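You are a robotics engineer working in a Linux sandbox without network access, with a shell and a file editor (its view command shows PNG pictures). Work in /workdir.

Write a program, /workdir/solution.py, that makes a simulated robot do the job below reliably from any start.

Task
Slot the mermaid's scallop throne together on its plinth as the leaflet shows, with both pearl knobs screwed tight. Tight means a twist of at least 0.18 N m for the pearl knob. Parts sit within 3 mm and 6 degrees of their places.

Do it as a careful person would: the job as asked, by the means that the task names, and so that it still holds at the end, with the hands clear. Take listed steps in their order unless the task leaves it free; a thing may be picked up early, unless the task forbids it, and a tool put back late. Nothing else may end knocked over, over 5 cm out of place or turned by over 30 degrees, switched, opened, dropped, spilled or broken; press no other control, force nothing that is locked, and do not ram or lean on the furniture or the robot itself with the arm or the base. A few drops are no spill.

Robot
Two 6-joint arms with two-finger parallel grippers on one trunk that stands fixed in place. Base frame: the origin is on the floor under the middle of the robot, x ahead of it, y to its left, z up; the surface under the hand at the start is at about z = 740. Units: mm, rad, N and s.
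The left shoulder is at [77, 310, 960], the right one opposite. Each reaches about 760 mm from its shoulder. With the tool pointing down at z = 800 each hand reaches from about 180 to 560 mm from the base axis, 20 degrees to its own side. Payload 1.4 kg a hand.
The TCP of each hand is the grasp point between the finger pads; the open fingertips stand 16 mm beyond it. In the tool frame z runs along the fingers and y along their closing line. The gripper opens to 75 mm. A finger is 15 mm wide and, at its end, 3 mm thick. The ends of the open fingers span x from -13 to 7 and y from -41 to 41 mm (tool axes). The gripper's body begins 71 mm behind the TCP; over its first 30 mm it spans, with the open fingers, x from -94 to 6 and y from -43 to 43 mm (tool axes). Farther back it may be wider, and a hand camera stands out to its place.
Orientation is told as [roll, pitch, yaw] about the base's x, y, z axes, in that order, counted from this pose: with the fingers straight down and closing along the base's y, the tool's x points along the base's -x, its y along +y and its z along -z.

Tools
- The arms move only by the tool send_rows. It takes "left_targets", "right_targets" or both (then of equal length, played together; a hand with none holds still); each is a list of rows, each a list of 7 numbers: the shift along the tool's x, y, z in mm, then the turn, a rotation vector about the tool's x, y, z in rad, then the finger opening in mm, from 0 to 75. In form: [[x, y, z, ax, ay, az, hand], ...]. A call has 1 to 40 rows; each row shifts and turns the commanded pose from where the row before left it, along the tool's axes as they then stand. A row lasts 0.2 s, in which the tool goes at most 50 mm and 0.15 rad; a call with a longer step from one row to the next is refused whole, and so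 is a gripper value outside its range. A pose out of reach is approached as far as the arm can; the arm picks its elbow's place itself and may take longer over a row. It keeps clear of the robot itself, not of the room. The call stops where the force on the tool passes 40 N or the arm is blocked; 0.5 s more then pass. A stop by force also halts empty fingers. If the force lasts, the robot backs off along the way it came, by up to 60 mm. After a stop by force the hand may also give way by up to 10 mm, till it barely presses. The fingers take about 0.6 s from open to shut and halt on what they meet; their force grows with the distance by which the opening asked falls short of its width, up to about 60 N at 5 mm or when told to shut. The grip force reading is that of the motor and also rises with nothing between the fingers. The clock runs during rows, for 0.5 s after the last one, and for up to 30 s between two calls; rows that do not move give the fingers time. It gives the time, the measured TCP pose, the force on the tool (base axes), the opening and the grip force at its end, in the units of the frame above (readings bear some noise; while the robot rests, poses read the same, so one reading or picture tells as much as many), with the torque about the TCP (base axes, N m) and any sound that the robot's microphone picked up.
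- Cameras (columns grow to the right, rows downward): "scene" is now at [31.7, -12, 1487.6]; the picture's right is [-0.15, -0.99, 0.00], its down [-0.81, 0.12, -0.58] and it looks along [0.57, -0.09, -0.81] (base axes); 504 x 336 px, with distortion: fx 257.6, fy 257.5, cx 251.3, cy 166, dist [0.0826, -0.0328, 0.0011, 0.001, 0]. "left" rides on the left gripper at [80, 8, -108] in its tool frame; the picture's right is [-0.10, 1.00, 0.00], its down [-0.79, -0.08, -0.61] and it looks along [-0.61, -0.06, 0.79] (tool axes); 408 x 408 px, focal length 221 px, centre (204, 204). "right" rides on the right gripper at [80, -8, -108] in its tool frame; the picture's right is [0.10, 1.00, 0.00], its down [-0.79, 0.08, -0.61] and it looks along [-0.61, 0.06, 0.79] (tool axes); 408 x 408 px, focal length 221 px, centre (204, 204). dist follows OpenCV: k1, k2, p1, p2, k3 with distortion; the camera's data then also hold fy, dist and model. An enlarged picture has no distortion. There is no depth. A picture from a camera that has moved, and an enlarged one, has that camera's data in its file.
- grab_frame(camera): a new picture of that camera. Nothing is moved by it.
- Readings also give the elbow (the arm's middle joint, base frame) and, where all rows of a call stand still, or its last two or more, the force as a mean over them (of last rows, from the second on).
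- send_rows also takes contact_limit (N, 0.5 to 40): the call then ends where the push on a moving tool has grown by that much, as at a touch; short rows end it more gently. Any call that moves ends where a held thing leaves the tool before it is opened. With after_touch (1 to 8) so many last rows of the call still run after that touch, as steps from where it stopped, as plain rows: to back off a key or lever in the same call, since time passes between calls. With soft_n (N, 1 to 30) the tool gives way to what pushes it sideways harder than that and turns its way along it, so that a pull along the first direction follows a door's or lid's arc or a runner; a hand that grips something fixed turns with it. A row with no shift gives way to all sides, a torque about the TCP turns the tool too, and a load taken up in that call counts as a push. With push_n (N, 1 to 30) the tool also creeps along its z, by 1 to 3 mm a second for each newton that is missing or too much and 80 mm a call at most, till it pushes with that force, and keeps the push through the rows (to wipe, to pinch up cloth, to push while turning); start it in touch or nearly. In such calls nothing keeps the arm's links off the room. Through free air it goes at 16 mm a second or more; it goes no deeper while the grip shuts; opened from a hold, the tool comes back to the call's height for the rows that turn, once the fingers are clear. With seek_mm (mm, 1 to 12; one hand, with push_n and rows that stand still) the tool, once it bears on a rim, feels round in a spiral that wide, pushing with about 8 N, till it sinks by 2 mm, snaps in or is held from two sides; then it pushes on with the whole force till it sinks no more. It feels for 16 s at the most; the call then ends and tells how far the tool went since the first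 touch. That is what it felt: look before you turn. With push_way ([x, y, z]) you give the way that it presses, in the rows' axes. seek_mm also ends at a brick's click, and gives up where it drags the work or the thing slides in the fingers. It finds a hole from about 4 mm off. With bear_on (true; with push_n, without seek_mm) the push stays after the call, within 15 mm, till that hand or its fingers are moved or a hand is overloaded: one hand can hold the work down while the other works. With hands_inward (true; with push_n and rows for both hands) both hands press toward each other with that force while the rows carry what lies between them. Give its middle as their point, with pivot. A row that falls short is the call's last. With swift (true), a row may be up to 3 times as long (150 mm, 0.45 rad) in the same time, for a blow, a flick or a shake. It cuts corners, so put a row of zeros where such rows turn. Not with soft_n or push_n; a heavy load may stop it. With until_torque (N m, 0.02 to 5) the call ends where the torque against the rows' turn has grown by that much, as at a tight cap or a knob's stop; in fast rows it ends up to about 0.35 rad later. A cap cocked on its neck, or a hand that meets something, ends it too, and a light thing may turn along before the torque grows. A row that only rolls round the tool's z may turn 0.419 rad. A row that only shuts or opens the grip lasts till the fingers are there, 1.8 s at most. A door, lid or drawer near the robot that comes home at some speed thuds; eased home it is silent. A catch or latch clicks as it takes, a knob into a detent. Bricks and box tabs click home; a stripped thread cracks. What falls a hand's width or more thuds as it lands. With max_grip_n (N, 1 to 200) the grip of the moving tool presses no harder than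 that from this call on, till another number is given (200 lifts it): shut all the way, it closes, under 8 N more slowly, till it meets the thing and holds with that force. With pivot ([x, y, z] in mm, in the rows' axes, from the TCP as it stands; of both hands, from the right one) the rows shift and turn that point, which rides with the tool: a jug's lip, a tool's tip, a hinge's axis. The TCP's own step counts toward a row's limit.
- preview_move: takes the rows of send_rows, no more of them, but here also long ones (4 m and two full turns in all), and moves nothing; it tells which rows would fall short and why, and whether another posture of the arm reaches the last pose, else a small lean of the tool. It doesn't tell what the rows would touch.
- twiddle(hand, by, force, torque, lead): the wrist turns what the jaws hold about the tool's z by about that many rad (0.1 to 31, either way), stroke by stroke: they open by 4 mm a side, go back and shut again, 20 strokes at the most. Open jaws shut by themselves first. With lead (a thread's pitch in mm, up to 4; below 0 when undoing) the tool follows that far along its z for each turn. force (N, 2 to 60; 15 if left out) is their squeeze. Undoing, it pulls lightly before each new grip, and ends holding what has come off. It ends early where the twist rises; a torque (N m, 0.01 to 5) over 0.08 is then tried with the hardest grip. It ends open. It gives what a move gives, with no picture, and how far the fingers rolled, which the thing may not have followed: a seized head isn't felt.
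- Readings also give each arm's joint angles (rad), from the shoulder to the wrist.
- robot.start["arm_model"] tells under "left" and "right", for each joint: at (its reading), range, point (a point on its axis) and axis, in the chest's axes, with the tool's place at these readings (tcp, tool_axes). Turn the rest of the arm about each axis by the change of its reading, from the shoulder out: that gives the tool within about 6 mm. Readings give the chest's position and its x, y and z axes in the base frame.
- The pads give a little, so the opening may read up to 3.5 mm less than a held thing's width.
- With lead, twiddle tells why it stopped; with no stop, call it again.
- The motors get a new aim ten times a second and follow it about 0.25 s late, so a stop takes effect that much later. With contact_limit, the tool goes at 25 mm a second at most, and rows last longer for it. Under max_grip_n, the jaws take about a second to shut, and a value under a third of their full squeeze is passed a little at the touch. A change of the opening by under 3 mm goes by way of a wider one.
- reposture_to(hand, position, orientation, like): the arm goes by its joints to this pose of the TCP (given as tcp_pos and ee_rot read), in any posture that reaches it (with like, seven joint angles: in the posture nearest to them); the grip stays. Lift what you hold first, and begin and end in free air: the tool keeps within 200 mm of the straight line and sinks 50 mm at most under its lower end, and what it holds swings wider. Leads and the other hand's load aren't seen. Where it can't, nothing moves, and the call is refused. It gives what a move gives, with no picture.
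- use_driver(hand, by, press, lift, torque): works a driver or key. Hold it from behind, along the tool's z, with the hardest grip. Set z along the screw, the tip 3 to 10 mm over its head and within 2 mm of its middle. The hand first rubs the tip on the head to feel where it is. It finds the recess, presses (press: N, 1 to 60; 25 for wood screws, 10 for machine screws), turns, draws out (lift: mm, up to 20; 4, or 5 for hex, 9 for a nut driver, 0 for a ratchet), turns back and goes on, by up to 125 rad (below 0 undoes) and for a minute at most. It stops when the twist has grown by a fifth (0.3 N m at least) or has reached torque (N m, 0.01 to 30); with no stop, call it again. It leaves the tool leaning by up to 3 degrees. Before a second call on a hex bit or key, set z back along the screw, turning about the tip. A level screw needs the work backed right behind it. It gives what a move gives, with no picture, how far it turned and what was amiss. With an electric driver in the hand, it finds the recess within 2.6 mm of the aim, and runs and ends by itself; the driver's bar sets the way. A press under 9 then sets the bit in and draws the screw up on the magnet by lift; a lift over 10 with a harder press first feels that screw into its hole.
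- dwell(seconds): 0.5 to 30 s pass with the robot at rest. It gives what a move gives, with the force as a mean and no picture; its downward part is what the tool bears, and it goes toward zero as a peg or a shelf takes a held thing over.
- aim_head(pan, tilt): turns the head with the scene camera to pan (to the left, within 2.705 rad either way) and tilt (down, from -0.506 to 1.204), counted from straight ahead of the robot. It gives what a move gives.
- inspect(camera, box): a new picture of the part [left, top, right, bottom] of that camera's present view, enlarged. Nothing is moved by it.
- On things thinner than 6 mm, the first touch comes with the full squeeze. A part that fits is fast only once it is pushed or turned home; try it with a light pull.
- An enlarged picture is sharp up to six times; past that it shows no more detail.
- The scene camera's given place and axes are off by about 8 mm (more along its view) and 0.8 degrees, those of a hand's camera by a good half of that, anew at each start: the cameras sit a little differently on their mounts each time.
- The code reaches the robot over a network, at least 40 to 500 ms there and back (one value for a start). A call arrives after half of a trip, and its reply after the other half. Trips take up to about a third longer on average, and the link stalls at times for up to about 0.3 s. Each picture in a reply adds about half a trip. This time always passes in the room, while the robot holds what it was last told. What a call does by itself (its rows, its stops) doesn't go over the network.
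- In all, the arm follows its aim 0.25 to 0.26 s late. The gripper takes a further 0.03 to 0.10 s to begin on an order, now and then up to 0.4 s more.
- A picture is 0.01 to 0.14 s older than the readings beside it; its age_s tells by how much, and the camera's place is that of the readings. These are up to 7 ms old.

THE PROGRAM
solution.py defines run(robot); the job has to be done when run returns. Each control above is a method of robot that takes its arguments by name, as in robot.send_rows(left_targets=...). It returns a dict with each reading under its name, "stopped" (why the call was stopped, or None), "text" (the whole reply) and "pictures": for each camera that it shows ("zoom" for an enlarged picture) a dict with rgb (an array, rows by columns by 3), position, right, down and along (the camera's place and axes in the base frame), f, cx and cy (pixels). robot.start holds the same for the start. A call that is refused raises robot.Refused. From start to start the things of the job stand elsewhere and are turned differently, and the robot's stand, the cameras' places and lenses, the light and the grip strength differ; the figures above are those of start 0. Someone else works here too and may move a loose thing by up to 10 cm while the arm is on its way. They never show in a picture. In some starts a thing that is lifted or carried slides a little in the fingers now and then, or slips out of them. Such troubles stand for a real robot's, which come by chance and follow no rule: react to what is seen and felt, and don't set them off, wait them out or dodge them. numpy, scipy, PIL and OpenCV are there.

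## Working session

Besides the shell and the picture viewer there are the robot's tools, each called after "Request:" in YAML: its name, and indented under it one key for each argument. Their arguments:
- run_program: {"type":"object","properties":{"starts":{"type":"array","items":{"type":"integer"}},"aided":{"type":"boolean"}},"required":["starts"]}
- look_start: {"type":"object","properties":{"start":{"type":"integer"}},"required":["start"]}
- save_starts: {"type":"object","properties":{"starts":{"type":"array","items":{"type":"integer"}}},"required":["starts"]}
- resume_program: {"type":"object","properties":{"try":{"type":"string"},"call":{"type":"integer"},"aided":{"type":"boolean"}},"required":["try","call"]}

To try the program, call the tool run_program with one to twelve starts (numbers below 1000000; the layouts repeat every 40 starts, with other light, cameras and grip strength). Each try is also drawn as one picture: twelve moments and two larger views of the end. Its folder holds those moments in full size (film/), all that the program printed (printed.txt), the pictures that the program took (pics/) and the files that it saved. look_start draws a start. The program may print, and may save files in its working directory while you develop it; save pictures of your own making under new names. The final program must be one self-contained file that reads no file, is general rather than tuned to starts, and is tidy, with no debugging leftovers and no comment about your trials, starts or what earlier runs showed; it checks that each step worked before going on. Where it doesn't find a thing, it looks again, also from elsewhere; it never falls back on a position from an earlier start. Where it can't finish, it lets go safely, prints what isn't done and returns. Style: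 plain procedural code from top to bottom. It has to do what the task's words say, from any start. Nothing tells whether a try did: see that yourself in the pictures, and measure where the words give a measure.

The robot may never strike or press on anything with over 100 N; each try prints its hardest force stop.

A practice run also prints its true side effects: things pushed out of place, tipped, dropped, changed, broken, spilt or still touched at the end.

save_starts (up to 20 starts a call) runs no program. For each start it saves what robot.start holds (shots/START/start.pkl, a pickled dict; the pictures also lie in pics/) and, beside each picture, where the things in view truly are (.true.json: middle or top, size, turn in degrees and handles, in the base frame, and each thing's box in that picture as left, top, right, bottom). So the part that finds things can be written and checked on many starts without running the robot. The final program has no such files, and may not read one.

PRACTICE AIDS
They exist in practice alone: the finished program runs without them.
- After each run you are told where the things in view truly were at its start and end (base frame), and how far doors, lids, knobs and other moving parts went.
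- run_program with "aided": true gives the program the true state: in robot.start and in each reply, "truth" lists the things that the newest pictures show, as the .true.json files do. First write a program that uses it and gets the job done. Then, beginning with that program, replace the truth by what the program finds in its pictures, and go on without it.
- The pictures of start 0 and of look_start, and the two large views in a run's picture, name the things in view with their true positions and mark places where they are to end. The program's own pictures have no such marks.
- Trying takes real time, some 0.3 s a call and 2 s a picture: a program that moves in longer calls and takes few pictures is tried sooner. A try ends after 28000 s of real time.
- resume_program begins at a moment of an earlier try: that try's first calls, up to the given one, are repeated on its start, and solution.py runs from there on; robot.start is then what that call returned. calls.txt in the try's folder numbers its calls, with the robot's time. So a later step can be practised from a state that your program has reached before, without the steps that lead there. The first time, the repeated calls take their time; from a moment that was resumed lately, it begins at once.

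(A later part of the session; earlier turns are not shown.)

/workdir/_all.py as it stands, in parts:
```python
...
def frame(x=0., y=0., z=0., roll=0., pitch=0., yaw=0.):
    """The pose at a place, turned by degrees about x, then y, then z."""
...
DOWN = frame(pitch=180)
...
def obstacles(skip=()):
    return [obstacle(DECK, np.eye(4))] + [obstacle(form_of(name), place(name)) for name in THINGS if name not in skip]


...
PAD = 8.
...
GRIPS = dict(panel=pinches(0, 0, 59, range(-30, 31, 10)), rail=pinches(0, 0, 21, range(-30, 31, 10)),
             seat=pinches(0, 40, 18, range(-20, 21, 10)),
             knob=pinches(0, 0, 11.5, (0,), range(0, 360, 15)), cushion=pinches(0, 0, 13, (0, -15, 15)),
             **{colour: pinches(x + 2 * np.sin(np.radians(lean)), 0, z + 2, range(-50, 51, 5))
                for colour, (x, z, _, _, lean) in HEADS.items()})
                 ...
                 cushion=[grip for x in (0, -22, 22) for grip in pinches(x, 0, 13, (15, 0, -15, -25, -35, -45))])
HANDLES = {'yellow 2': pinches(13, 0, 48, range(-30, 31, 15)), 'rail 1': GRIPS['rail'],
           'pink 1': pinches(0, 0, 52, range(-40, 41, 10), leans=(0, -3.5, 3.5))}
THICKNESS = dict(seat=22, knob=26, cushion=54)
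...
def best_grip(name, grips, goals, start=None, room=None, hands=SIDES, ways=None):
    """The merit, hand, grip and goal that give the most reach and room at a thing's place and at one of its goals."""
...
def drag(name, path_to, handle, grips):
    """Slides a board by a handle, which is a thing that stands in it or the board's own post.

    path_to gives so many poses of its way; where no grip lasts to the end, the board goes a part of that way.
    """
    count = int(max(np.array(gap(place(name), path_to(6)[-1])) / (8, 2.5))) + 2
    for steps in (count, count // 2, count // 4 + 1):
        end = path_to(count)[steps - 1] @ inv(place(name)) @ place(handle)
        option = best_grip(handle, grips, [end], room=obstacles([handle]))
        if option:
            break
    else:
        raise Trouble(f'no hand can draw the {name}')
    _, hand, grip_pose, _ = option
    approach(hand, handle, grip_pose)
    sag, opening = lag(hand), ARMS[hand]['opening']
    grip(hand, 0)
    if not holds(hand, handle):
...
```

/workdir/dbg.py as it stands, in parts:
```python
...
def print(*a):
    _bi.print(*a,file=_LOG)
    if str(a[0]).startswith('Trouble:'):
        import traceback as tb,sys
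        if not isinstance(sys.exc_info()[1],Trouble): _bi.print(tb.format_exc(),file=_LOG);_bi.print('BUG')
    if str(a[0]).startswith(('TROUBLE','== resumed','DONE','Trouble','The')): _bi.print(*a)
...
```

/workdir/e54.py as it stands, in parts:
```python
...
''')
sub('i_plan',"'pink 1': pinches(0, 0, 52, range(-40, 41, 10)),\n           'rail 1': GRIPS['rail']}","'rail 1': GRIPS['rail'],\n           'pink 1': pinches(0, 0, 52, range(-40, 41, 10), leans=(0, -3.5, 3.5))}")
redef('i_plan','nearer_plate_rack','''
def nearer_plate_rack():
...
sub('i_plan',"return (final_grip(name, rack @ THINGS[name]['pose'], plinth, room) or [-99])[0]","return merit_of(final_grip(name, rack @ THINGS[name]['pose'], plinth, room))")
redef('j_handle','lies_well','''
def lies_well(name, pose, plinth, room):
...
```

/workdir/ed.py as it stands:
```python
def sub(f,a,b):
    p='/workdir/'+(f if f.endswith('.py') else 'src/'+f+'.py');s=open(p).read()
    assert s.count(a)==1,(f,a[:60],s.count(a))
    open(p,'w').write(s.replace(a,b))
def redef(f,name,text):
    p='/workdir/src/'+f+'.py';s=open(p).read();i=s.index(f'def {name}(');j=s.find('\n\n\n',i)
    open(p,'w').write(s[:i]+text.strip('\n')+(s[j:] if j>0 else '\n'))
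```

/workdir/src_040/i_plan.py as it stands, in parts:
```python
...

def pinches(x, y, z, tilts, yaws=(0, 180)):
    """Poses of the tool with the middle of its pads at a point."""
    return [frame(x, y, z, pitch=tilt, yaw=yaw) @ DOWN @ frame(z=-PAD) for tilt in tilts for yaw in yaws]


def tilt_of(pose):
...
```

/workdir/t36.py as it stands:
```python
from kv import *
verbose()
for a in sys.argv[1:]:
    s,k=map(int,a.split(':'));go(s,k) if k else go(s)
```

View /workdir/v/a.png

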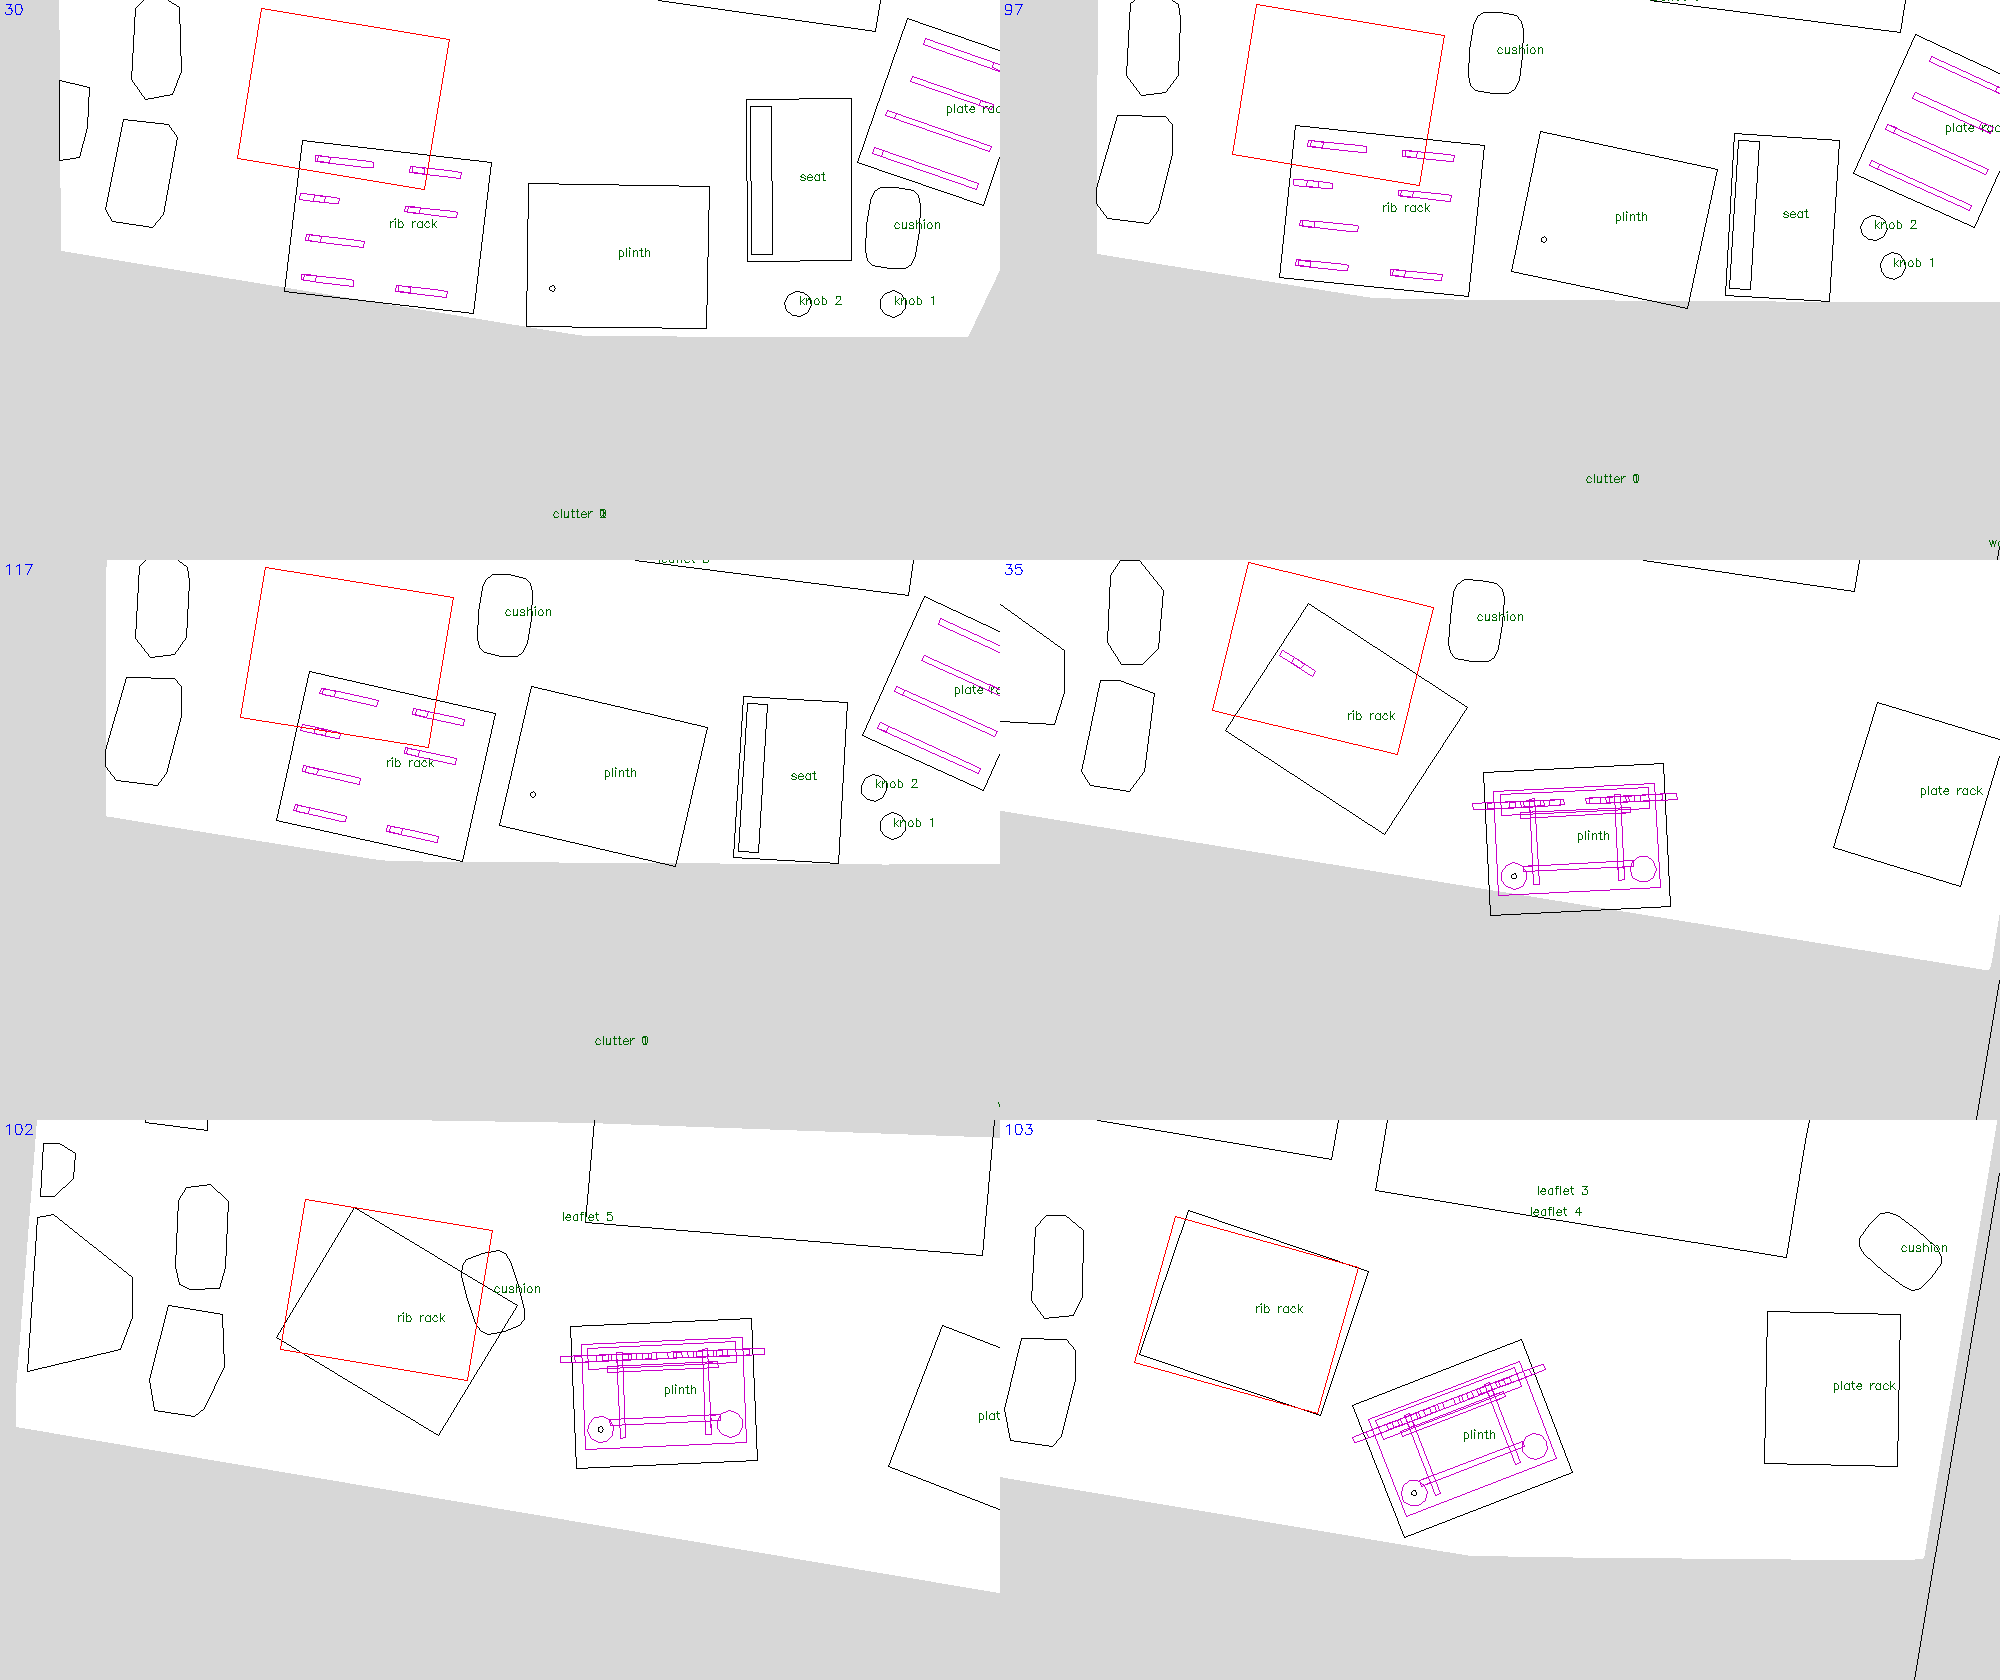

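```bash
cd /workdir && cat > t45.py <<'EOF'
import glob,re,sys
for f in sorted(glob.glob(f'runs/{sys.argv[1]}_*/log.txt')):
    print(f)
    for blk in open(f).read().split('STEP ')[1:]:
        if 'tighten' in blk[:20]:
            R=re.findall(r'roll \d+ (\S+) (\S+) wound (\S+)',blk)
            R=[(float(b)-float(a),w) for a,b,w in R if 0<float(b)-float(a)<9]
            print('  ',blk.split('\n')[0],'turned',round(sum(r[0] for r in R)),' '.join(r[1] for r in R[-14:]))
EOF
python3 t45.py '04[01]' | head -40
cat > e55.py <<'EOF'
from ed import *
redef('i_plan','pinches','''
def pinches(x, y, z, tilts, yaws=(0, 180)):
    """Poses of the tool with the middle of its pads at a point."""
    return [frame(x, y, z, pitch=tilt, yaw=yaw) @ DOWN @ frame(z=-PAD) for tilt in tilts for yaw in yaws]
''')
sub('i_plan',"'rail 1': GRIPS['rail'],\n           'pink 1': pinches(0, 0, 52, range(-40, 41, 10), leans=(0, -3.5, 3.5))}","'pink 1': pinches(0, 0, 52, range(-40, 41, 10)),\n           'rail 1': GRIPS['rail']}")
sub('j_handle','''    path_to gives so many poses of its way; where no grip lasts to the end, the board goes a part of that way.
''','''    path_to gives so many poses of its way. Where no grip lasts to the end, the hand leans a little sideways or the
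    board goes a part of that way.
''')
sub('j_handle','''    for steps in (count, count // 2, count // 4 + 1):
''','''    lengths = count, count // 2, count // 4 + 1
    for steps, lean in (*product(lengths, (0, 3.5)), *product(lengths, (7,))):
''')
sub('j_handle','''        option = best_grip(handle, grips, [end], room=obstacles([handle]))
''','''        leant = [grip_pose @ frame(roll=roll) for grip_pose in grips for roll in {-lean, lean}]
        option = best_grip(handle, leant, [end], room=obstacles([handle]))
''')
EOF
python3 e55.py;  python3 t36.py 35:22 67:22 48:22 | cut -c1-200 | head -50
```

```text
runs/040_start51/log.txt
   11 tighten knob 2 turned 233 2.0 2.0 2.3 2.2 1.9 2.5 2.4 2.7 2.1 2.3 2.9 2.5 3.0 3.0
   12 tighten knob 1 turned 265 1.5 1.9 1.8 1.7 2.0 1.8 1.5 1.8 1.7 2.0 2.0 2.1 2.6 3.2
   13 tighten knob 2 turned 3 2.6 3.2
runs/040_start52/log.txt
   11 tighten knob 2 turned 242 1.0 1.5 1.5 1.9 2.0 2.5 2.0 2.6 2.1 2.3 2.6 2.4 3.2 2.7
   12 tighten knob 1 turned 272 1.9 1.6 1.9 2.2 1.9 1.8 2.2 1.8 2.1 2.3 2.1 2.3 3.6 4.2
   13 tighten knob 2 turned 4 2.5 3.3 3.7
runs/040_start53/log.txt
   11 tighten knob 2 turned 229 1.1 0.5 0.7 1.4 1.5 2.1 1.9 2.4 2.6 2.5 2.6 2.1 2.7 2.8
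   12 tighten knob 1 turned 271 1.3 1.1 1.3 1.7 1.5 1.4 2.2 1.7 1.8 1.4 1.8 1.3 4.0 4.6
   13 tighten knob 2 turned 3 3.1 3.5
runs/040_start54/log.txt
   11 tighten knob 2 turned 252 0.3 1.2 0.8 1.8 1.7 1.5 2.1 2.1 2.2 2.5 2.8 2.3 3.1 2.9
   12 tighten knob 1 turned 277 1.1 1.2 0.7 1.1 1.8 0.8 1.4 1.1 1.8 1.6 1.7 2.1 3.6 4.1
   13 tighten knob 2 turned 8 1.5 3.6 4.0
runs/041_start20/log.txt
   11 tighten knob 2 turned 214 0.9 1.0 0.8 0.7 1.0 0.7 1.3 1.6 1.7 1.9 2.6 2.4 2.7 2.7
   12 tighten knob 1 turned 312 2.2 1.7 1.9 2.0 1.9 1.8 2.0 2.0 1.8 1.9 2.1 2.2 2.8 3.4
   13 tighten knob 2 turned 5 2.1 3.6 3.8
runs/041_start21/log.txt
   11 tighten knob 2 turned 232 2.3 2.3 2.5 2.7 2.6 2.4 2.4 2.2 2.4 2.4 2.6 2.4 2.7 2.6
   12 tighten knob 1 turned 273 1.5 1.1 0.8 1.3 1.3 1.0 1.6 2.0 1.3 2.2 1.8 1.6 4.4 4.7
   13 tighten knob 2 turned 3 2.8 3.0
runs/041_start22/log.txt
   11 tighten knob 2 turned 244 0.2 0.5 0.8 0.9 1.5 1.2 1.7 1.7 2.1 2.2 2.7 2.5 2.9 2.7
   12 tighten knob 1 turned 275 2.1 2.1 1.9 1.5 1.5 1.9 1.6 2.0 1.8 2.0 2.0 2.6 3.0 3.6
   13 tighten knob 2 turned 6 2.0 3.4 3.4
runs/041_start23/log.txt
   11 tighten knob 2 turned 241 0.8 1.6 1.4 1.9 1.9 2.5 2.1 2.4 2.5 2.7 2.6 2.5 2.8 2.9
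   12 tighten knob 1 turned 272 1.4 1.7 1.2 1.6 1.9 1.9 2.1 2.2 2.4 2.1 2.1 2.2 2.9 3.2
   13 tighten knob 2 turned 6 1.8 3.5 3.8
DRAG rib rack [532.56 115.39] -123 to [565.6  133.42] -75 got [569.34 131.17] -76
DRAG rib rack [569.34 131.17] -76 to [556.26 130.07] -78 got [555.65 131.24] -81
SET right cushion [ 500. -320.] -6
== 35 OK plinth [ 406. -127.] -87 drags 9 sim 1132 real 8
     [23] Trouble: (pushed cushion to [ 487. -264.]) 
DRAG rib rack [499.69 116.26] -126 to [555.53 165.49] -70 got [523.92 148.95] -95
DRAG rib rack [523.92 148.95] -95 to [557.93 167.89] -68 got [561.36 168.21] -68
DRAG rib rack [561.36 168.21] -68 to [546.5  159.57] -75 got [543.51 164.39] -77
== 67 OK plinth [372. -97.] -89 drags 6 sim 1090 real 3
     [23] Trouble: (pushed cushion to [ 507. -259.]) 
DRAG rib rack [512.52 112.77] -144 to [571.38 147.84] -138 got [568.5  155.42] -143
DRAG rib rack [568.5  155.42] -143 to [568.67 134.67] -136 got [575.4  135.49] -137
DRAG rib rack [575.4  135.49] -137 to [559.06 141.42] -140 got [556.45 140.56] -144
DRAG rib rack [556.45 140.56] -144 to [568.39 143.1 ] -136 got [573.84 147.58] -137
DRAG rib rack [573.84 147.58] -137 to [560.18 138.51] -143 got [563.66 140.97] -143
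SET right cushion [ 500. -320.] -7
== 48 OK plinth [ 420. -133.] -85 drags 9 sim 1147 real 6
     [22] short glide left -5 pink 1
     [22] short shift left -3 pink 1
     [22] short shift left -4 pink 1
     [22] short glide left -1 pink 1
```

```bash
cd /workdir && cat src/a_geometry.py src/b_shapes.py; sed -n 1,110p src/c_vision.py
```

```text
"""Builds the scallop throne: panels, rails, seat, knobs, ribs and cushion, in the leaflet's order."""
from functools import lru_cache
from itertools import chain, islice, product

import cv2
import numpy as np
from numpy.lib.stride_tricks import sliding_window_view
from scipy.spatial import ConvexHull
from scipy.spatial.transform import Rotation


# ---------------------------------------------------------------- poses (4 x 4, mm)

def frame(x=0., y=0., z=0., roll=0., pitch=0., yaw=0.):
    """The pose at a place, turned by degrees about x, then y, then z."""
    a, b, c = np.radians((roll, pitch, yaw))
    sa, ca, sb, cb, sc, cc = np.sin(a), np.cos(a), np.sin(b), np.cos(b), np.sin(c), np.cos(c)
    return np.array([[cc * cb, cc * sb * sa - sc * ca, cc * sb * ca + sc * sa, x],
                     [sc * cb, sc * sb * sa + cc * ca, sc * sb * ca - cc * sa, y],
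                     [-sb, cb * sa, cb * ca, z],
                     [0, 0, 0, 1]])


def inv(pose):
    back = np.eye(4)
    back[:3, :3] = pose[:3, :3].T
    back[:3, 3] = -pose[:3, 3] @ pose[:3, :3]
    return back


def from_step(step):
    """The pose for a shift and a rotation vector."""
    pose = frame(*step[:3])
    pose[:3, :3] = Rotation.from_rotvec(step[3:]).as_matrix()
    return pose


def to_step(pose):
    return np.r_[pose[:3, 3], Rotation.from_matrix(pose[:3, :3]).as_rotvec()]


def carry(pose, points):
    return np.asarray(points, float) @ pose[:3, :3].T + pose[:3, 3]


def heading(pose):
    return np.degrees(np.arctan2(pose[1, 0], pose[0, 0]))


def gap(a, b):
    """The distance (mm) and the angle (degrees) between two poses."""
    step = to_step(inv(a) @ b)
    return np.linalg.norm(step[:3]), np.degrees(np.linalg.norm(step[3:]))


def wrap(degrees):
    return (degrees + 180) % 360 - 180


# ---------------------------------------------------------------- shapes of the things
# A shape holds convex solids, which block sight and motion, and points along its edges. An edge point is a row of
# place, direction, the normals of its two faces and its kind.

CREASE, RIM, OUTLINE = 0, 1, 2


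def edge(a, b, first, second, kind=CREASE, step=4., least=1):
    a, b = np.array(a, float), np.array(b, float)
    length = np.linalg.norm(b - a)
    count = max(least, round(length / step))
    along = (np.arange(count) + 1.5) / (count + 2)
    return np.c_[a + along[:, None] * (b - a), np.tile(np.r_[(b - a) / length, first, second, kind], (count, 1))]


def ring(x, y, radius, sides=16):
    return [(x + radius * np.cos(a), y + radius * np.sin(a)) for a in np.arange(sides) * 2 * np.pi / sides]


def oblong(x, y, length, width):
    return [(x + i * length / 2, y + j * width / 2) for i, j in ((-1, -1), (1, -1), (1, 1), (-1, 1))]


def layers(outline, *heights):
    return np.array([(x, y, z) for z in heights for x, y in outline], float)


def rim(outline, z, least=4):
    """The edges round a hole, which is darker than the face that it is in."""
    points = layers(outline, z)
    return np.vstack([edge(a, b, (0, 0, 1), (0, 0, 1), RIM, 4., least) for a, b in zip(points, np.roll(points, -1, 0))])


def prism(outline, low, high, step=4., least=1):
    """The edges of an anticlockwise outline raised from low to high."""
    points = layers(outline, 0)
    sides = np.roll(points, -1, 0) - points
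    normals = np.cross(sides, (0, 0, 1)) / np.linalg.norm(sides, axis=1)[:, None]
    rows = []
    for point, side, normal, before in zip(points, sides, normals, np.roll(normals, 1, 0)):
        for z, face in ((low, -1), (high, 1)):
            rows.append(edge(point + (0, 0, z), point + side + (0, 0, z), (0, 0, face), normal, CREASE, step))
        rows.append(edge(point + (0, 0, low), point + (0, 0, high), before, normal,
                         CREASE if before @ normal < .8 else OUTLINE, step, least))
    return np.vstack(rows)


def rounded(points, step=3.):
    """The edges of a smooth convex solid, which show only where they are its outline."""
    hull = ConvexHull(points)
    normals = hull.equations[:, :3]
    return np.vstack([edge(*hull.points[np.intersect1d(hull.simplices[i], hull.simplices[j])], normals[i], normals[j],
                           OUTLINE, step)
                      for i, near in enumerate(hull.neighbors) for j in near
                      if i < j and normals[i] @ normals[j] < .9999])


def bounds(solid):
    """The planes of a convex solid's faces and of the box round it."""
    box = np.vstack([np.c_[np.eye(3), -solid.max(0)], np.c_[-np.eye(3), solid.min(0)]])
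    return np.unique(np.vstack([ConvexHull(solid).equations, box]).round(5), axis=0)


def shape(edges, solids):
    return dict(edges=np.vstack(edges), solids=solids, planes=[bounds(solid) for solid in solids])


def moved_edges(pose, edges):
    turned = (edges[:, 3:12].reshape(-1, 3) @ pose[:3, :3].T).reshape(-1, 9)
    return np.c_[carry(pose, edges[:, :3]), turned, edges[:, 12]]


def moved_planes(pose, planes):
    return planes @ inv(pose)


def plate(outline, pieces, step=6.):
    """A 6 mm plate that stands in its x-z plane."""
    upright = frame(roll=90)
    return shape([moved_edges(upright, prism(outline, -3, 3, step, 5))],
                 [carry(upright, layers(piece, -3, 3)) for piece in pieces])


def notched_plate(length, height, notch, top):
    """A plate with two notches, 15 mm deep, in its top or bottom; its origin is the middle of its foot."""
    stops = (length / 2, notch + 3.4, notch - 3.4, 3.4 - notch, -3.4 - notch, -length / 2)
    levels = (0, 0, 15, 15, 0, 0, 15, 15, 0, 0)
    outline = [(-length / 2, 0), (length / 2, 0)] + [(x, height - z) for x, z in zip(np.repeat(stops, 2)[1:-1], levels)]
    pieces = [oblong(0, height / 2 - 7.5, length, height - 15)]
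    pieces += [oblong((a + b) / 2, height / 2, a - b, height) for a, b in zip(stops[::2], stops[1::2])]
    if top:
        return plate(outline, pieces)
    return plate([(-x, height - z) for x, z in outline], [[(-x, height - z) for x, z in piece] for piece in pieces])


def rib_plate(x, z, half, cap, lean):
    """A rib that leans to +x, given by its head; its origin is the middle of its shoulder."""
    head = carry(frame(x, z, yaw=-lean), [(half * np.cos(a), cap * np.sin(a), 0) for a in np.linspace(0, np.pi, 9)])
    blade = [(9.35, 0), *head[:, :2], (-9.35, 0)]
    return plate([(-6, 0), (-6, -TENON), (6, -TENON), (6, 0)] + blade, [blade, oblong(0, -TENON / 2 + 1, 12, TENON + 2)], 3.)


def board(length, width, height, holes):
    outline = oblong(0, 0, length, width)
    return [prism(outline, 0, height, 6.)] + [rim(hole, height, 16 // len(hole)) for hole in holes], [layers(outline, 0, height)]


TABLE = 740.
TENON = 16.
POSTS = ((-68, -35), (68, -35))
POST_TOP = 97.
HEADS = dict(purple=(32.9, 39.9, 10.4, 12.7, 42), orange=(35.7, 64.1, 14.7, 13.2, 28),
             yellow=(23.9, 84.6, 18.8, 13.5, 15), pink=(0, 93.2, 20.6, 13.9, 0))
ROWS = (-63, -21, 21, 63)
KNOB_PROFILE = ((8.5, 0), (12.85, 4), (13.8, 9), (13.8, 14), (13.1, 17.5), (11.3, 21), (5.5, 24))
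CUSHION_PROFILE = ((.75, 0), (.95, 3.4), (1, 9), (.95, 15.2))


def make_shapes():
    shapes = {colour: rib_plate(*head) for colour, head in HEADS.items()}
    shapes['panel'] = notched_plate(90, 70, 28, True)
    shapes['rail'] = notched_plate(116, 30, 45, False)
    edges, solids = board(190, 150, 20, [oblong(x, 0, 6.8, 90.8) for x in (-45, 45)])
    shapes['plinth'] = shape(edges + [prism(ring(*post, 2.9), 20, POST_TOP - 1) for post in POSTS],
                             solids + [layers(ring(*post, 2.9, 8), 20, POST_TOP) for post in POSTS])
    edges, solids = board(170, 110, 7, [ring(*post, 3.7) for post in POSTS])
    comb = oblong(0, 40, 156, 22)
    shapes['seat'] = shape(edges + [prism(comb, 7, 23, 6.)] + [rim(oblong(21 * k, 40, 12.8, 6.8), 23) for k in range(-3, 4)],
                           solids + [layers(comb, 6, 23)])
    shapes['rib rack'] = shape(*board(200, 160, 22, [oblong(x, y, 12.8, 7.1) for x in (-75, 25) for y in ROWS]))
    shapes['plate rack'] = shape(*board(140, 160, 16, [oblong(0, y, 122, 7.2) for y in ROWS]))
    barrel = np.vstack([layers(ring(0, 0, radius, 20), z) for radius, z in KNOB_PROFILE])
    shapes['knob'] = shape([rounded(barrel)], [barrel[::2]])
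    outline = np.array([np.sign(point) * np.abs(point) ** .5 * (43, 27.9) for point in ring(0, 0, 1, 32)])
    barrel = np.vstack([layers(outline * scale, z) for scale, z in CUSHION_PROFILE])
    shapes['cushion'] = shape([rounded(barrel), rim(ring(0, 0, 4)[::-1], 17, 1)], [barrel[::2]])
    return shapes


SHAPES = make_shapes()


# ---------------------------------------------------------------- matching shapes to pictures
# A view is a picture with its camera's pose and lens. Blockers are the planes of solids that may hide an edge.

def make_view(rgb, pose, focal, cx, cy):
    image = cv2.GaussianBlur(rgb.astype(np.float32), (0, 0), .7)
    gain = 130 / max(40., float(np.percentile(image, 75)))
    return dict(image=image * gain, gain=gain, pose=pose, focal=focal, centre=np.array([cx, cy]) - .5)


def project(view, points):
    local = carry(inv(view['pose']), points)
    return local[:, :2] / np.maximum(local[:, 2:], 1.) * view['focal'] + view['centre'], local


def hidden(points, eye, blockers):
    """Tells for each point whether a solid lies between it and the eye."""
    blockers = [planes for planes in blockers if (planes @ np.r_[eye, 1]).max() > 0]
    if not blockers or not len(points):
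        return np.zeros(len(points), bool)
    planes, starts = np.vstack(blockers), np.cumsum([0] + [len(planes) for planes in blockers[:-1]])
    height = points @ planes[:, :3].T + planes[:, 3] + .4
    rise = (eye - points) @ planes[:, :3].T
    cross = -height / np.where(abs(rise) < 1e-9, 1e-9, rise)
    enter = np.maximum.reduceat(np.where(rise < 0, cross, 0), starts, 1)
    leave = np.minimum.reduceat(np.where(rise >= 0, cross, 1), starts, 1)
    return (enter.clip(0) < leave.clip(None, 1)).any(1)


def seen_edges(view, form, pose, blockers):
    """The edge points of a shape at a pose that the view can show."""
    eye = carry(inv(pose), view['pose'][:3, 3])
    edges = form['edges']
    sight = eye - edges[:, :3]
    first, second = (sight * edges[:, 6:9]).sum(1) > 0, (sight * edges[:, 9:12]).sum(1) > 0
    edges = edges[np.where(edges[:, 12] == OUTLINE, first ^ second, first | second)]
    edges = edges[~hidden(edges[:, :3], eye, form['planes'])]
    return edges[~hidden(carry(pose, edges[:, :3]), view['pose'][:3, 3], blockers)]


def edge_pixels(view, edges, pose):
    """Each edge point's pixel, its normal in the picture, its place before the camera, and whether it's in the frame."""
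    pixels, local = project(view, carry(pose, edges[:, :3]))
    along = project(view, carry(pose, edges[:, :3] + .01 * edges[:, 3:6]))[0] - pixels
    normals = along[:, ::-1] * (1, -1) / (np.linalg.norm(along, axis=1)[:, None] + 1e-12)
    inside = (pixels > 3).all(1) & (pixels < np.array(view['image'].shape[1::-1]) - 4).all(1) & (local[:, 2] > 20)
    return pixels, normals, local, inside


def edge_offsets(view, pixels, normals, kinds, reach):
    """How far along each normal the picture has a step of colour; infinite where it has none."""
    steps = np.arange(-reach - 1.5, reach + 1.51, .5)
    profile = 0
    for aside in (-1.5, 0, 1.5):
        at = (pixels + aside * normals[:, ::-1] * (1, -1))[:, None] + steps[:, None] * normals[:, None]
        profile = profile + cv2.remap(view['image'], at.astype(np.float32), None, cv2.INTER_LINEAR,
                                      borderMode=cv2.BORDER_REPLICATE) / 3
    change = profile[:, 2:] - profile[:, :-2]
    strength = np.where((kinds == RIM)[:, None] & (change.sum(2) > 0), 0, np.linalg.norm(change, axis=2))
    before, middle, after, steps = strength[:, :-2], strength[:, 1:-1], strength[:, 2:], steps[2:-2]
    merit = np.where((middle >= before) & (middle >= after) & (middle > 3),
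                     np.sqrt(middle) * np.exp(-(steps / reach) ** 2), 0)
    best = np.arange(len(pixels)), merit.argmax(1)
    before, middle, after = before[best], middle[best], after[best]
    offsets = steps[best[1]] + .25 * (before - after) / np.minimum(before - 2 * middle + after, -1e-6)
    return np.where(merit[best] > 0, offsets, np.inf)


def refine(views, edge_sets, pose, guess, spread, reaches=(4, 3, 2, 2, 1.5)):
    """Draws a pose onto the edges in the views, within spread (mm and degrees, own axes) of the guess.

    Returns the pose, the share of its edge points that each view bears out, and its remaining spread.
    """
    stiffness = 1 / (np.array(spread, float) * np.r_[1, 1, 1, np.radians((1, 1, 1))] + 1e-6) ** 2
    for reach in reaches:
        slopes, misses, scales, shares = [np.zeros((0, 6))], [[]], [[]], []
        for view, edges in zip(views, edge_sets):
            pixels, normals, local, inside = edge_pixels(view, edges, pose)
            if inside.sum() < 3:
                shares.append(0.)
                continue
            edges, pixels, normals, local = edges[inside], pixels[inside], normals[inside], local[inside]
            grain = max(1., view['focal'] / 600) ** .5
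            miss = edge_offsets(view, pixels, normals, edges[:, 12], reach * grain)
            shares.append(np.exp(-(miss / grain) ** 2).mean())
            slope = np.c_[normals, -(normals * local[:, :2]).sum(1) / local[:, 2]] * (view['focal'] / local[:, 2:])
            slope = slope @ view['pose'][:3, :3].T @ pose[:3, :3]
            found = np.isfinite(miss)
            slopes.append(np.c_[slope, np.cross(edges[:, :3], slope)][found])
            misses.append(miss[found])
            scales.append(np.full(found.sum(), reach * grain / 4))
        slopes, misses, scales = np.vstack(slopes), np.concatenate(misses), np.concatenate(scales)
        drift, step = to_step(inv(guess) @ pose), np.zeros(6)
        for widen in (3, 2, 1, 1):
            weights = .25 / (scales ** 2 + ((misses - slopes @ step) / widen) ** 2)
            normal = slopes.T @ (slopes * weights[:, None]) + np.diag(stiffness)
            step = np.linalg.solve(normal, slopes.T @ (weights * misses) - stiffness * drift)
        pose = pose @ from_step(step)
    return pose, np.array(shares), np.sqrt(np.diag(np.linalg.inv(normal))) * np.r_[1, 1, 1, np.degrees((1, 1, 1))]


def direction_maps(view, blur):
    """For twelve directions, how clearly each pixel lies near an edge that faces that way."""
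    if blur in view:
        return view[blur]
    image = cv2.GaussianBlur(view['image'], (0, 0), .7)
    gx, gy = cv2.Sobel(image, -1, 1, 0) / 8, cv2.Sobel(image, -1, 0, 1) / 8
    xx, xy, yy = (gx * gx).sum(2), (gx * gy).sum(2), (gy * gy).sum(2)
    size = np.sqrt(xx + yy)
    maps = np.array([((xx * np.cos(a) ** 2 + xy * np.sin(2 * a) + yy * np.sin(a) ** 2) / (size ** 2 + 1e-6)) ** 6
```

```bash
cd /workdir && sed -n 1,40p src/d_arm.py; cat src/e_world.py; sed -n 1,95p src/f_survey.py
```

```text
# ---------------------------------------------------------------- the arms' joints

SIDES = dict(left=-1, right=1)
LOWEST = np.array([-2.583, -1.536, .035, -1.536, .035, -2.059])
HIGHEST = np.array([3.019, 2.059, 3.054, 1.536, 3.107, 2.059])
STIFFNESS = np.array([80, 80, 80, 10, 10, 10])
UPPER_ARM, FOREARM = 264., np.hypot(245, 60)
FLANGE = frame(166.3, 0, -44, pitch=90)
DOWN = frame(pitch=180)


def shoulder(hand):
    return np.array([60., -300 * SIDES[hand], 960])


def links(hand, joints):
    """The poses of the six links and of the tool."""
    side, (a, b, c, d, e, f) = SIDES[hand], np.degrees(joints)
    poses = [frame(*shoulder(hand), yaw=side * a)]
    for step in (frame(20, pitch=b), frame(z=UPPER_ARM, pitch=c - 90), frame(245, 0, 60, pitch=d),
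                 frame(74, yaw=side * (90 - e)), frame(roll=side * f), FLANGE):
        poses.append(poses[-1] @ step)
    return poses


def solve(hand, poses):
    """The joint angles for one or many poses of the tool, and how many mm the arm could still stretch."""
    side, wrist = SIDES[hand], poses @ inv(FLANGE)
    x, y, z = np.moveaxis(wrist[..., :3, 3] - shoulder(hand), -1, 0)
    pan = np.arctan2(y, x)
    ahead = np.cos(pan)[..., None] * wrist[..., 0, :3] + np.sin(pan)[..., None] * wrist[..., 1, :3]
    aside = np.cos(pan)[..., None] * wrist[..., 1, :3] - np.sin(pan)[..., None] * wrist[..., 0, :3]
    pitch = np.arctan2(-wrist[..., 2, 0], ahead[..., 0])
    up = np.sin(pitch)[..., None] * ahead + np.cos(pitch)[..., None] * wrist[..., 2, :3]
    out, rise = np.hypot(x, y) - 20 - 74 * np.cos(pitch), z + 74 * np.sin(pitch)
    span = np.hypot(out, rise)
    bend = np.arccos(np.clip((span ** 2 - UPPER_ARM ** 2 - FOREARM ** 2) / (2 * UPPER_ARM * FOREARM), -1, 1))
    upper = np.arctan2(out, rise) - np.arctan2(FOREARM * np.sin(bend), UPPER_ARM + FOREARM * np.cos(bend))
    elbow = bend + np.arctan2(60, 245)

# ---------------------------------------------------------------- what is known of the room
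# Each thing has a kind of shape and a pose on its holder: another thing, a hand, or None for the room.

THINGS = {}
ARMS = {}
ROBOT = {}


class Trouble(Exception):
    """A step did not work."""


def read_pose(hand):
    reply = ROBOT['reply']
    return frame(*reply[hand + '_tcp_pos'], *np.degrees(reply[hand + '_ee_rot'])) @ DOWN


def width(hand):
    return ROBOT['reply'][hand + '_gripper_width']


def error_likeness(a, b):
    """How the errors of the tool's pose in two postures go together."""
    (joints_a, jacobian_a), (joints_b, jacobian_b) = a, b
    near = np.exp(-((joints_a - joints_b) ** 2).sum() / 2)
    return (jacobian_a @ jacobian_b.T * (.03 ** 2 + .012 ** 2 * near)
            + np.diag([15, 15, 8, .01, .01, .02]) ** 2 + np.diag([5, 5, 3, .004, .004, .007]) ** 2 * near)


def arm_error(hand, pose):
    """The step from a pose as read to the true pose, learned from the hand camera's sightings."""
    sightings = ARMS[hand]['sightings']
    if not sightings:
        return np.zeros(6)
    joints = solve(hand, pose)[0]
    here = joints, jacobian(hand, joints)
    learned = np.hstack([error_likeness(here, posture) for posture, _ in sightings]) @ ARMS[hand]['weights']
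    return learned + ARMS[hand]['rest'] * np.exp(-((joints - sightings[-1][0][0]) ** 2).sum() / .5)


def learn_error(hand, true_pose):
    arm, read = ARMS[hand], read_pose(hand)
    joints = solve(hand, read)[0]
    arm['sightings'] = [old for old in arm['sightings'] if abs(old[0][0] - joints).max() > .08][-24:]
    arm['sightings'].append(((joints, jacobian(hand, joints)), between(read, true_pose)))
    postures, errors = zip(*arm['sightings'])
    noise = np.array([1.5, 1.5, 1, .005, .005, .006]) ** 2
    likeness = np.block([[error_likeness(a, b) for b in postures] for a in postures])
    arm['weights'] = np.linalg.solve(likeness + np.diag(np.tile(noise, len(errors))), np.concatenate(errors))
    arm['rest'] = noise * arm['weights'][-6:]


def tool_pose(hand):
    read = read_pose(hand)
    return nudged(read, arm_error(hand, read))


def as_read(hand, pose):
    """What the readings will say with the tool truly at this pose."""
    read = pose
    for _ in range(3):
        read = nudged(pose, -arm_error(hand, read))
    return read


def place(name):
    if name is None or name in SIDES:
        return tool_pose(name) if name else np.eye(4)
    return place(THINGS[name]['on']) @ THINGS[name]['pose']


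def put(name, pose, on):
    THINGS[name].update(on=on, pose=inv(place(on)) @ pose)


def family(name):
    """A thing and all that rests on it."""
    return [name] + [member for other, thing in THINGS.items() if thing['on'] == name for member in family(other)]


def form_of(name):
    return SHAPES[THINGS[name]['kind']]


def joined(parts):
    """One shape from pairs of shape and pose."""
    return dict(edges=np.vstack([moved_edges(pose, form['edges']) for form, pose in parts]),
                planes=[moved_planes(pose, planes) for form, pose in parts for planes in form['planes']],
                solids=[carry(pose, solid) for form, pose in parts for solid in form['solids']])


def whole(name):
    return joined([(form_of(member), inv(place(name)) @ place(member)) for member in family(name)])


def block(x0, x1, y0, y1, z0, z1):
    return layers(oblong((x0 + x1) / 2, (y0 + y1) / 2, x1 - x0, y1 - y0), z0, z1)


def wire(solids, step=8.):
    """A shape from solids alone, with points along their sides."""
    return shape([rounded(solid, step) for solid in solids], solids)


FINGER = wire([np.vstack([block(-7, 7, -.5, 3.5, 16, 16), block(-31, 7, -.5, 8.5, -12, -12)]),
               np.vstack([block(-31, 7, 0, 8.5, -12, -12), block(-72, 7, 1, 24, -49, -49), block(-95, 7, 2, 25, -66, -66)])])
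PALM = wire([block(-95, 7, -47, 47, -105, -65), block(-85, -3, -40, 40, -250, -105), block(-10, 75, -14, 14, -135, -112),
             block(66, 102, -24, 24, -134, -96)], 12.)
LIMBS = [wire(solids, 30.) for solids in ([block(-35, 35, -35, 35, 0, 300)],
                                          [block(-35, 70, -34, 34, -30, 85), block(40, 275, -27, 27, 33, 90)],
                                          [block(-30, 105, -32, 32, -28, 65)])]
DECK = wire([block(-100, 175, -400, 400, 790, 855)], 20.)


@lru_cache
def gripper(opening):
    mirror = np.diag([1., -1, 1, 1])
    return joined([(PALM, np.eye(4)), (FINGER, frame(y=opening / 2)), (FINGER, mirror @ frame(y=opening / 2))])


@lru_cache
def claw(opening):
    """The gripper as it may bump into things, with the gap between its fingers filled."""
    return joined([(PALM, np.eye(4)),
                   (wire([np.vstack([carry(frame(y=opening / 2), solid) * (1, side, 1) for side in (-1, 1)])
                          for solid in FINGER['solids']]), np.eye(4))])


def arm_parts(hand):
    poses = links(hand, solve(hand, read_pose(hand))[0])
    return [(gripper(round(width(hand))), tool_pose(hand)), *zip(LIMBS, poses[1:])]


def blockers(skip=()):
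    """The planes of all known solids but those of the things to skip."""
    parts = [(form_of(name), place(name)) for name in THINGS if name not in skip]
    parts += arm_parts('left') + arm_parts('right') + [(DECK, np.eye(4))]
    return [moved_planes(pose, planes) for form, pose in parts for planes in form['planes']]


def obstacle(form, pose):
    points = carry(pose, np.vstack([form['edges'][::2, :3], *form['solids']]))
    return points, [moved_planes(pose, planes) for planes in form['planes']], points.min(0), points.max(0)


def obstacles(skip=()):
    return [obstacle(DECK, np.eye(4))] + [obstacle(form_of(name), place(name)) for name in THINGS if name not in skip]


def outside(points, solids):
    return min((planes[:, :3] @ points.T + planes[:, 3:]).max(0).min() for planes in solids)


def clearance(form, pose, room, most=40.):
    """How far a shape at a pose is from the obstacles, up to most mm."""
    points, planes, low, high = obstacle(form, pose)
    for other_points, other_planes, other_low, other_high in room:
        if (other_low < high + most).all() and (other_high > low - most).all():
            most = min(most, outside(points, other_planes), outside(other_points, planes))
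    return most


def over_table(form, pose):
    return carry(pose, np.vstack(form['solids']))[:, 2].min() - TABLE


def reach(hand, poses):
    """The arm's leeway at many true poses that lie near each other."""
    poses = np.array(poses)
    error = arm_error(hand, poses.reshape(-1, 4, 4)[poses.size // 32]) if poses.size else np.zeros(6)
    read = from_step(np.r_[0, 0, 0, -error[3:]]) @ poses
    read[..., :3, 3] = poses[..., :3, 3] - error[:3]
    return leeway(hand, read)

# ---------------------------------------------------------------- finding the things with the head camera

BOARDS = ('plinth', 'seat', 'plate rack', 'rib rack')
MAP_FAR, MAP_LEFT, MAP_SCALE, MAP_SIZE = 780., 520., 1.5, (820, 440)
ON_TABLE = (30, 30, .001, .001, .001, 10)
NEAR_TABLE = (30, 30, 8, .8, .8, 10)
FREE = (30, 30, 30, 5, 5, 8)
SURE = .6  # the share of a board's edges that a picture must bear out


def camera_pose(picture):
    pose = frame(*picture['position'])
    pose[:3, :3] = Rotation.from_matrix(np.c_[picture['right'], picture['down'], picture['along']]).as_matrix()
    return pose


def enlarged(camera, pose, lens, points, least):
    """A view by a camera at this pose of the part of its picture that holds the points."""
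    size = np.array(lens['rgb'].shape[1::-1])
    pixels = project(dict(pose=pose, focal=lens['f'], centre=np.array([lens['cx'], lens['cy']])), points)[0].clip(0, size)
    half = size / 2 * np.clip((np.ptp(pixels, axis=0) / size).max(), least, .95)
    middle = ((pixels.min(0) + pixels.max(0)) / 2).clip(half, size - half)
    box = [int(round(value)) for value in (*(middle - half), *(middle + half))]
    picture = ROBOT['controls'].inspect(camera=camera, box=box)['pictures']['zoom']
    return make_view(picture['rgb'], pose, picture['f'], picture['cx'], picture['cy'])


def head_view(points):
    return enlarged('scene', ROBOT['head'], ROBOT['lens'], points, 1 / 6)


def surround(name, margin):
    """The corners of a box round a thing and all that rests on it."""
    points = np.vstack(whole(name)['solids'])
    return carry(place(name), block(*np.c_[points.min(0) - margin, points.max(0) + margin].ravel()))


def map_from(views):
    """A view of the table from straight above a camera, pieced together from its pictures."""
    eye = views[0]['pose'][:3, 3]
    pose, focal = frame(*eye, roll=180, yaw=-90), (eye[2] - TABLE) / MAP_SCALE
    centre = np.array([MAP_LEFT - eye[1], MAP_FAR - eye[0]]) / MAP_SCALE
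    image = np.zeros((*MAP_SIZE[::-1], 3), np.float32)
    for view in views:
        into, out_of = ([[f, 0, c[0]], [0, f, c[1]], [0, 0, 1]] for f, c in ((focal, centre), (view['focal'], view['centre'])))
        warp = into @ pose[:3, :3].T @ view['pose'][:3, :3] @ np.linalg.inv(out_of)
        cv2.warpPerspective(view['image'] / view['gain'], warp, MAP_SIZE, image, cv2.INTER_LINEAR, cv2.BORDER_TRANSPARENT)
    return dict(image=image * (130 / float(np.percentile(image[image > 0], 75))), pose=pose, focal=focal, centre=centre)


def table_map():
    return map_from([head_view(layers(oblong(430, y, 540, 420), TABLE)) for y in (-440, 280, -80)])


def map_point(chart, pixel, height):
    """The point at this height over the table that a pixel of the map shows."""
    ray = chart['pose'][:3, :3] @ np.r_[(np.array(pixel) - chart['centre']) / chart['focal'], 1]
    return chart['pose'][:3, 3] + ray * (TABLE + height - chart['pose'][2, 3]) / ray[2]


def covered(chart, names, margin=0):
    """The map's pixels that these things and the grippers hide."""
    mask = np.zeros(chart['image'].shape[:2], np.uint8)
    for form, pose in [(form_of(name), place(name)) for name in names] + [arm_parts(hand)[0] for hand in ARMS]:
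        for solid in form['solids']:
            pixels, local = project(chart, carry(pose, solid))
            if local[:, 2].min() > 20:
                cv2.fillConvexPoly(mask, cv2.convexHull(pixels.round().astype(np.int32)), 1)
    return cv2.dilate(mask, np.ones((2 * margin + 1,) * 2)) > 0


def loose_boards():
    return [name for name in BOARDS if THINGS[name]['on'] is None]


def on_boards():
    return [member for name in loose_boards() for member in family(name)]


def flat(pose):
    return frame(*pose[:2, 3], TABLE, yaw=heading(pose))


def bare_table(chart):
    """The map's pixels that show bare table: the smooth stretch of one tint next to the boards."""
    image = cv2.GaussianBlur(chart['image'], (0, 0), 1) + 5
    boards = covered(chart, on_boards(), 2)
    beside = (cv2.dilate(boards.astype(np.uint8), np.ones((41, 41))) > 0) & ~boards
    tint, light = image / image.mean(2, keepdims=True), np.log(image.mean(2))
    slope = np.hypot(cv2.Sobel(light, -1, 1, 0), cv2.Sobel(light, -1, 0, 1)) / 8
    plain = (abs(tint - np.median(tint[beside], 0)).max(2) < .06) & (slope < .025) & ~boards
    plain = cv2.morphologyEx((plain & (light > np.median(light[beside]) - .6)).astype(np.uint8), cv2.MORPH_OPEN, np.ones((5, 5)))
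    count, labels = cv2.connectedComponents(plain, connectivity=4)
    return np.isin(labels, 1 + np.nonzero(np.bincount(labels[beside], minlength=count)[1:] > 300)[0])
```

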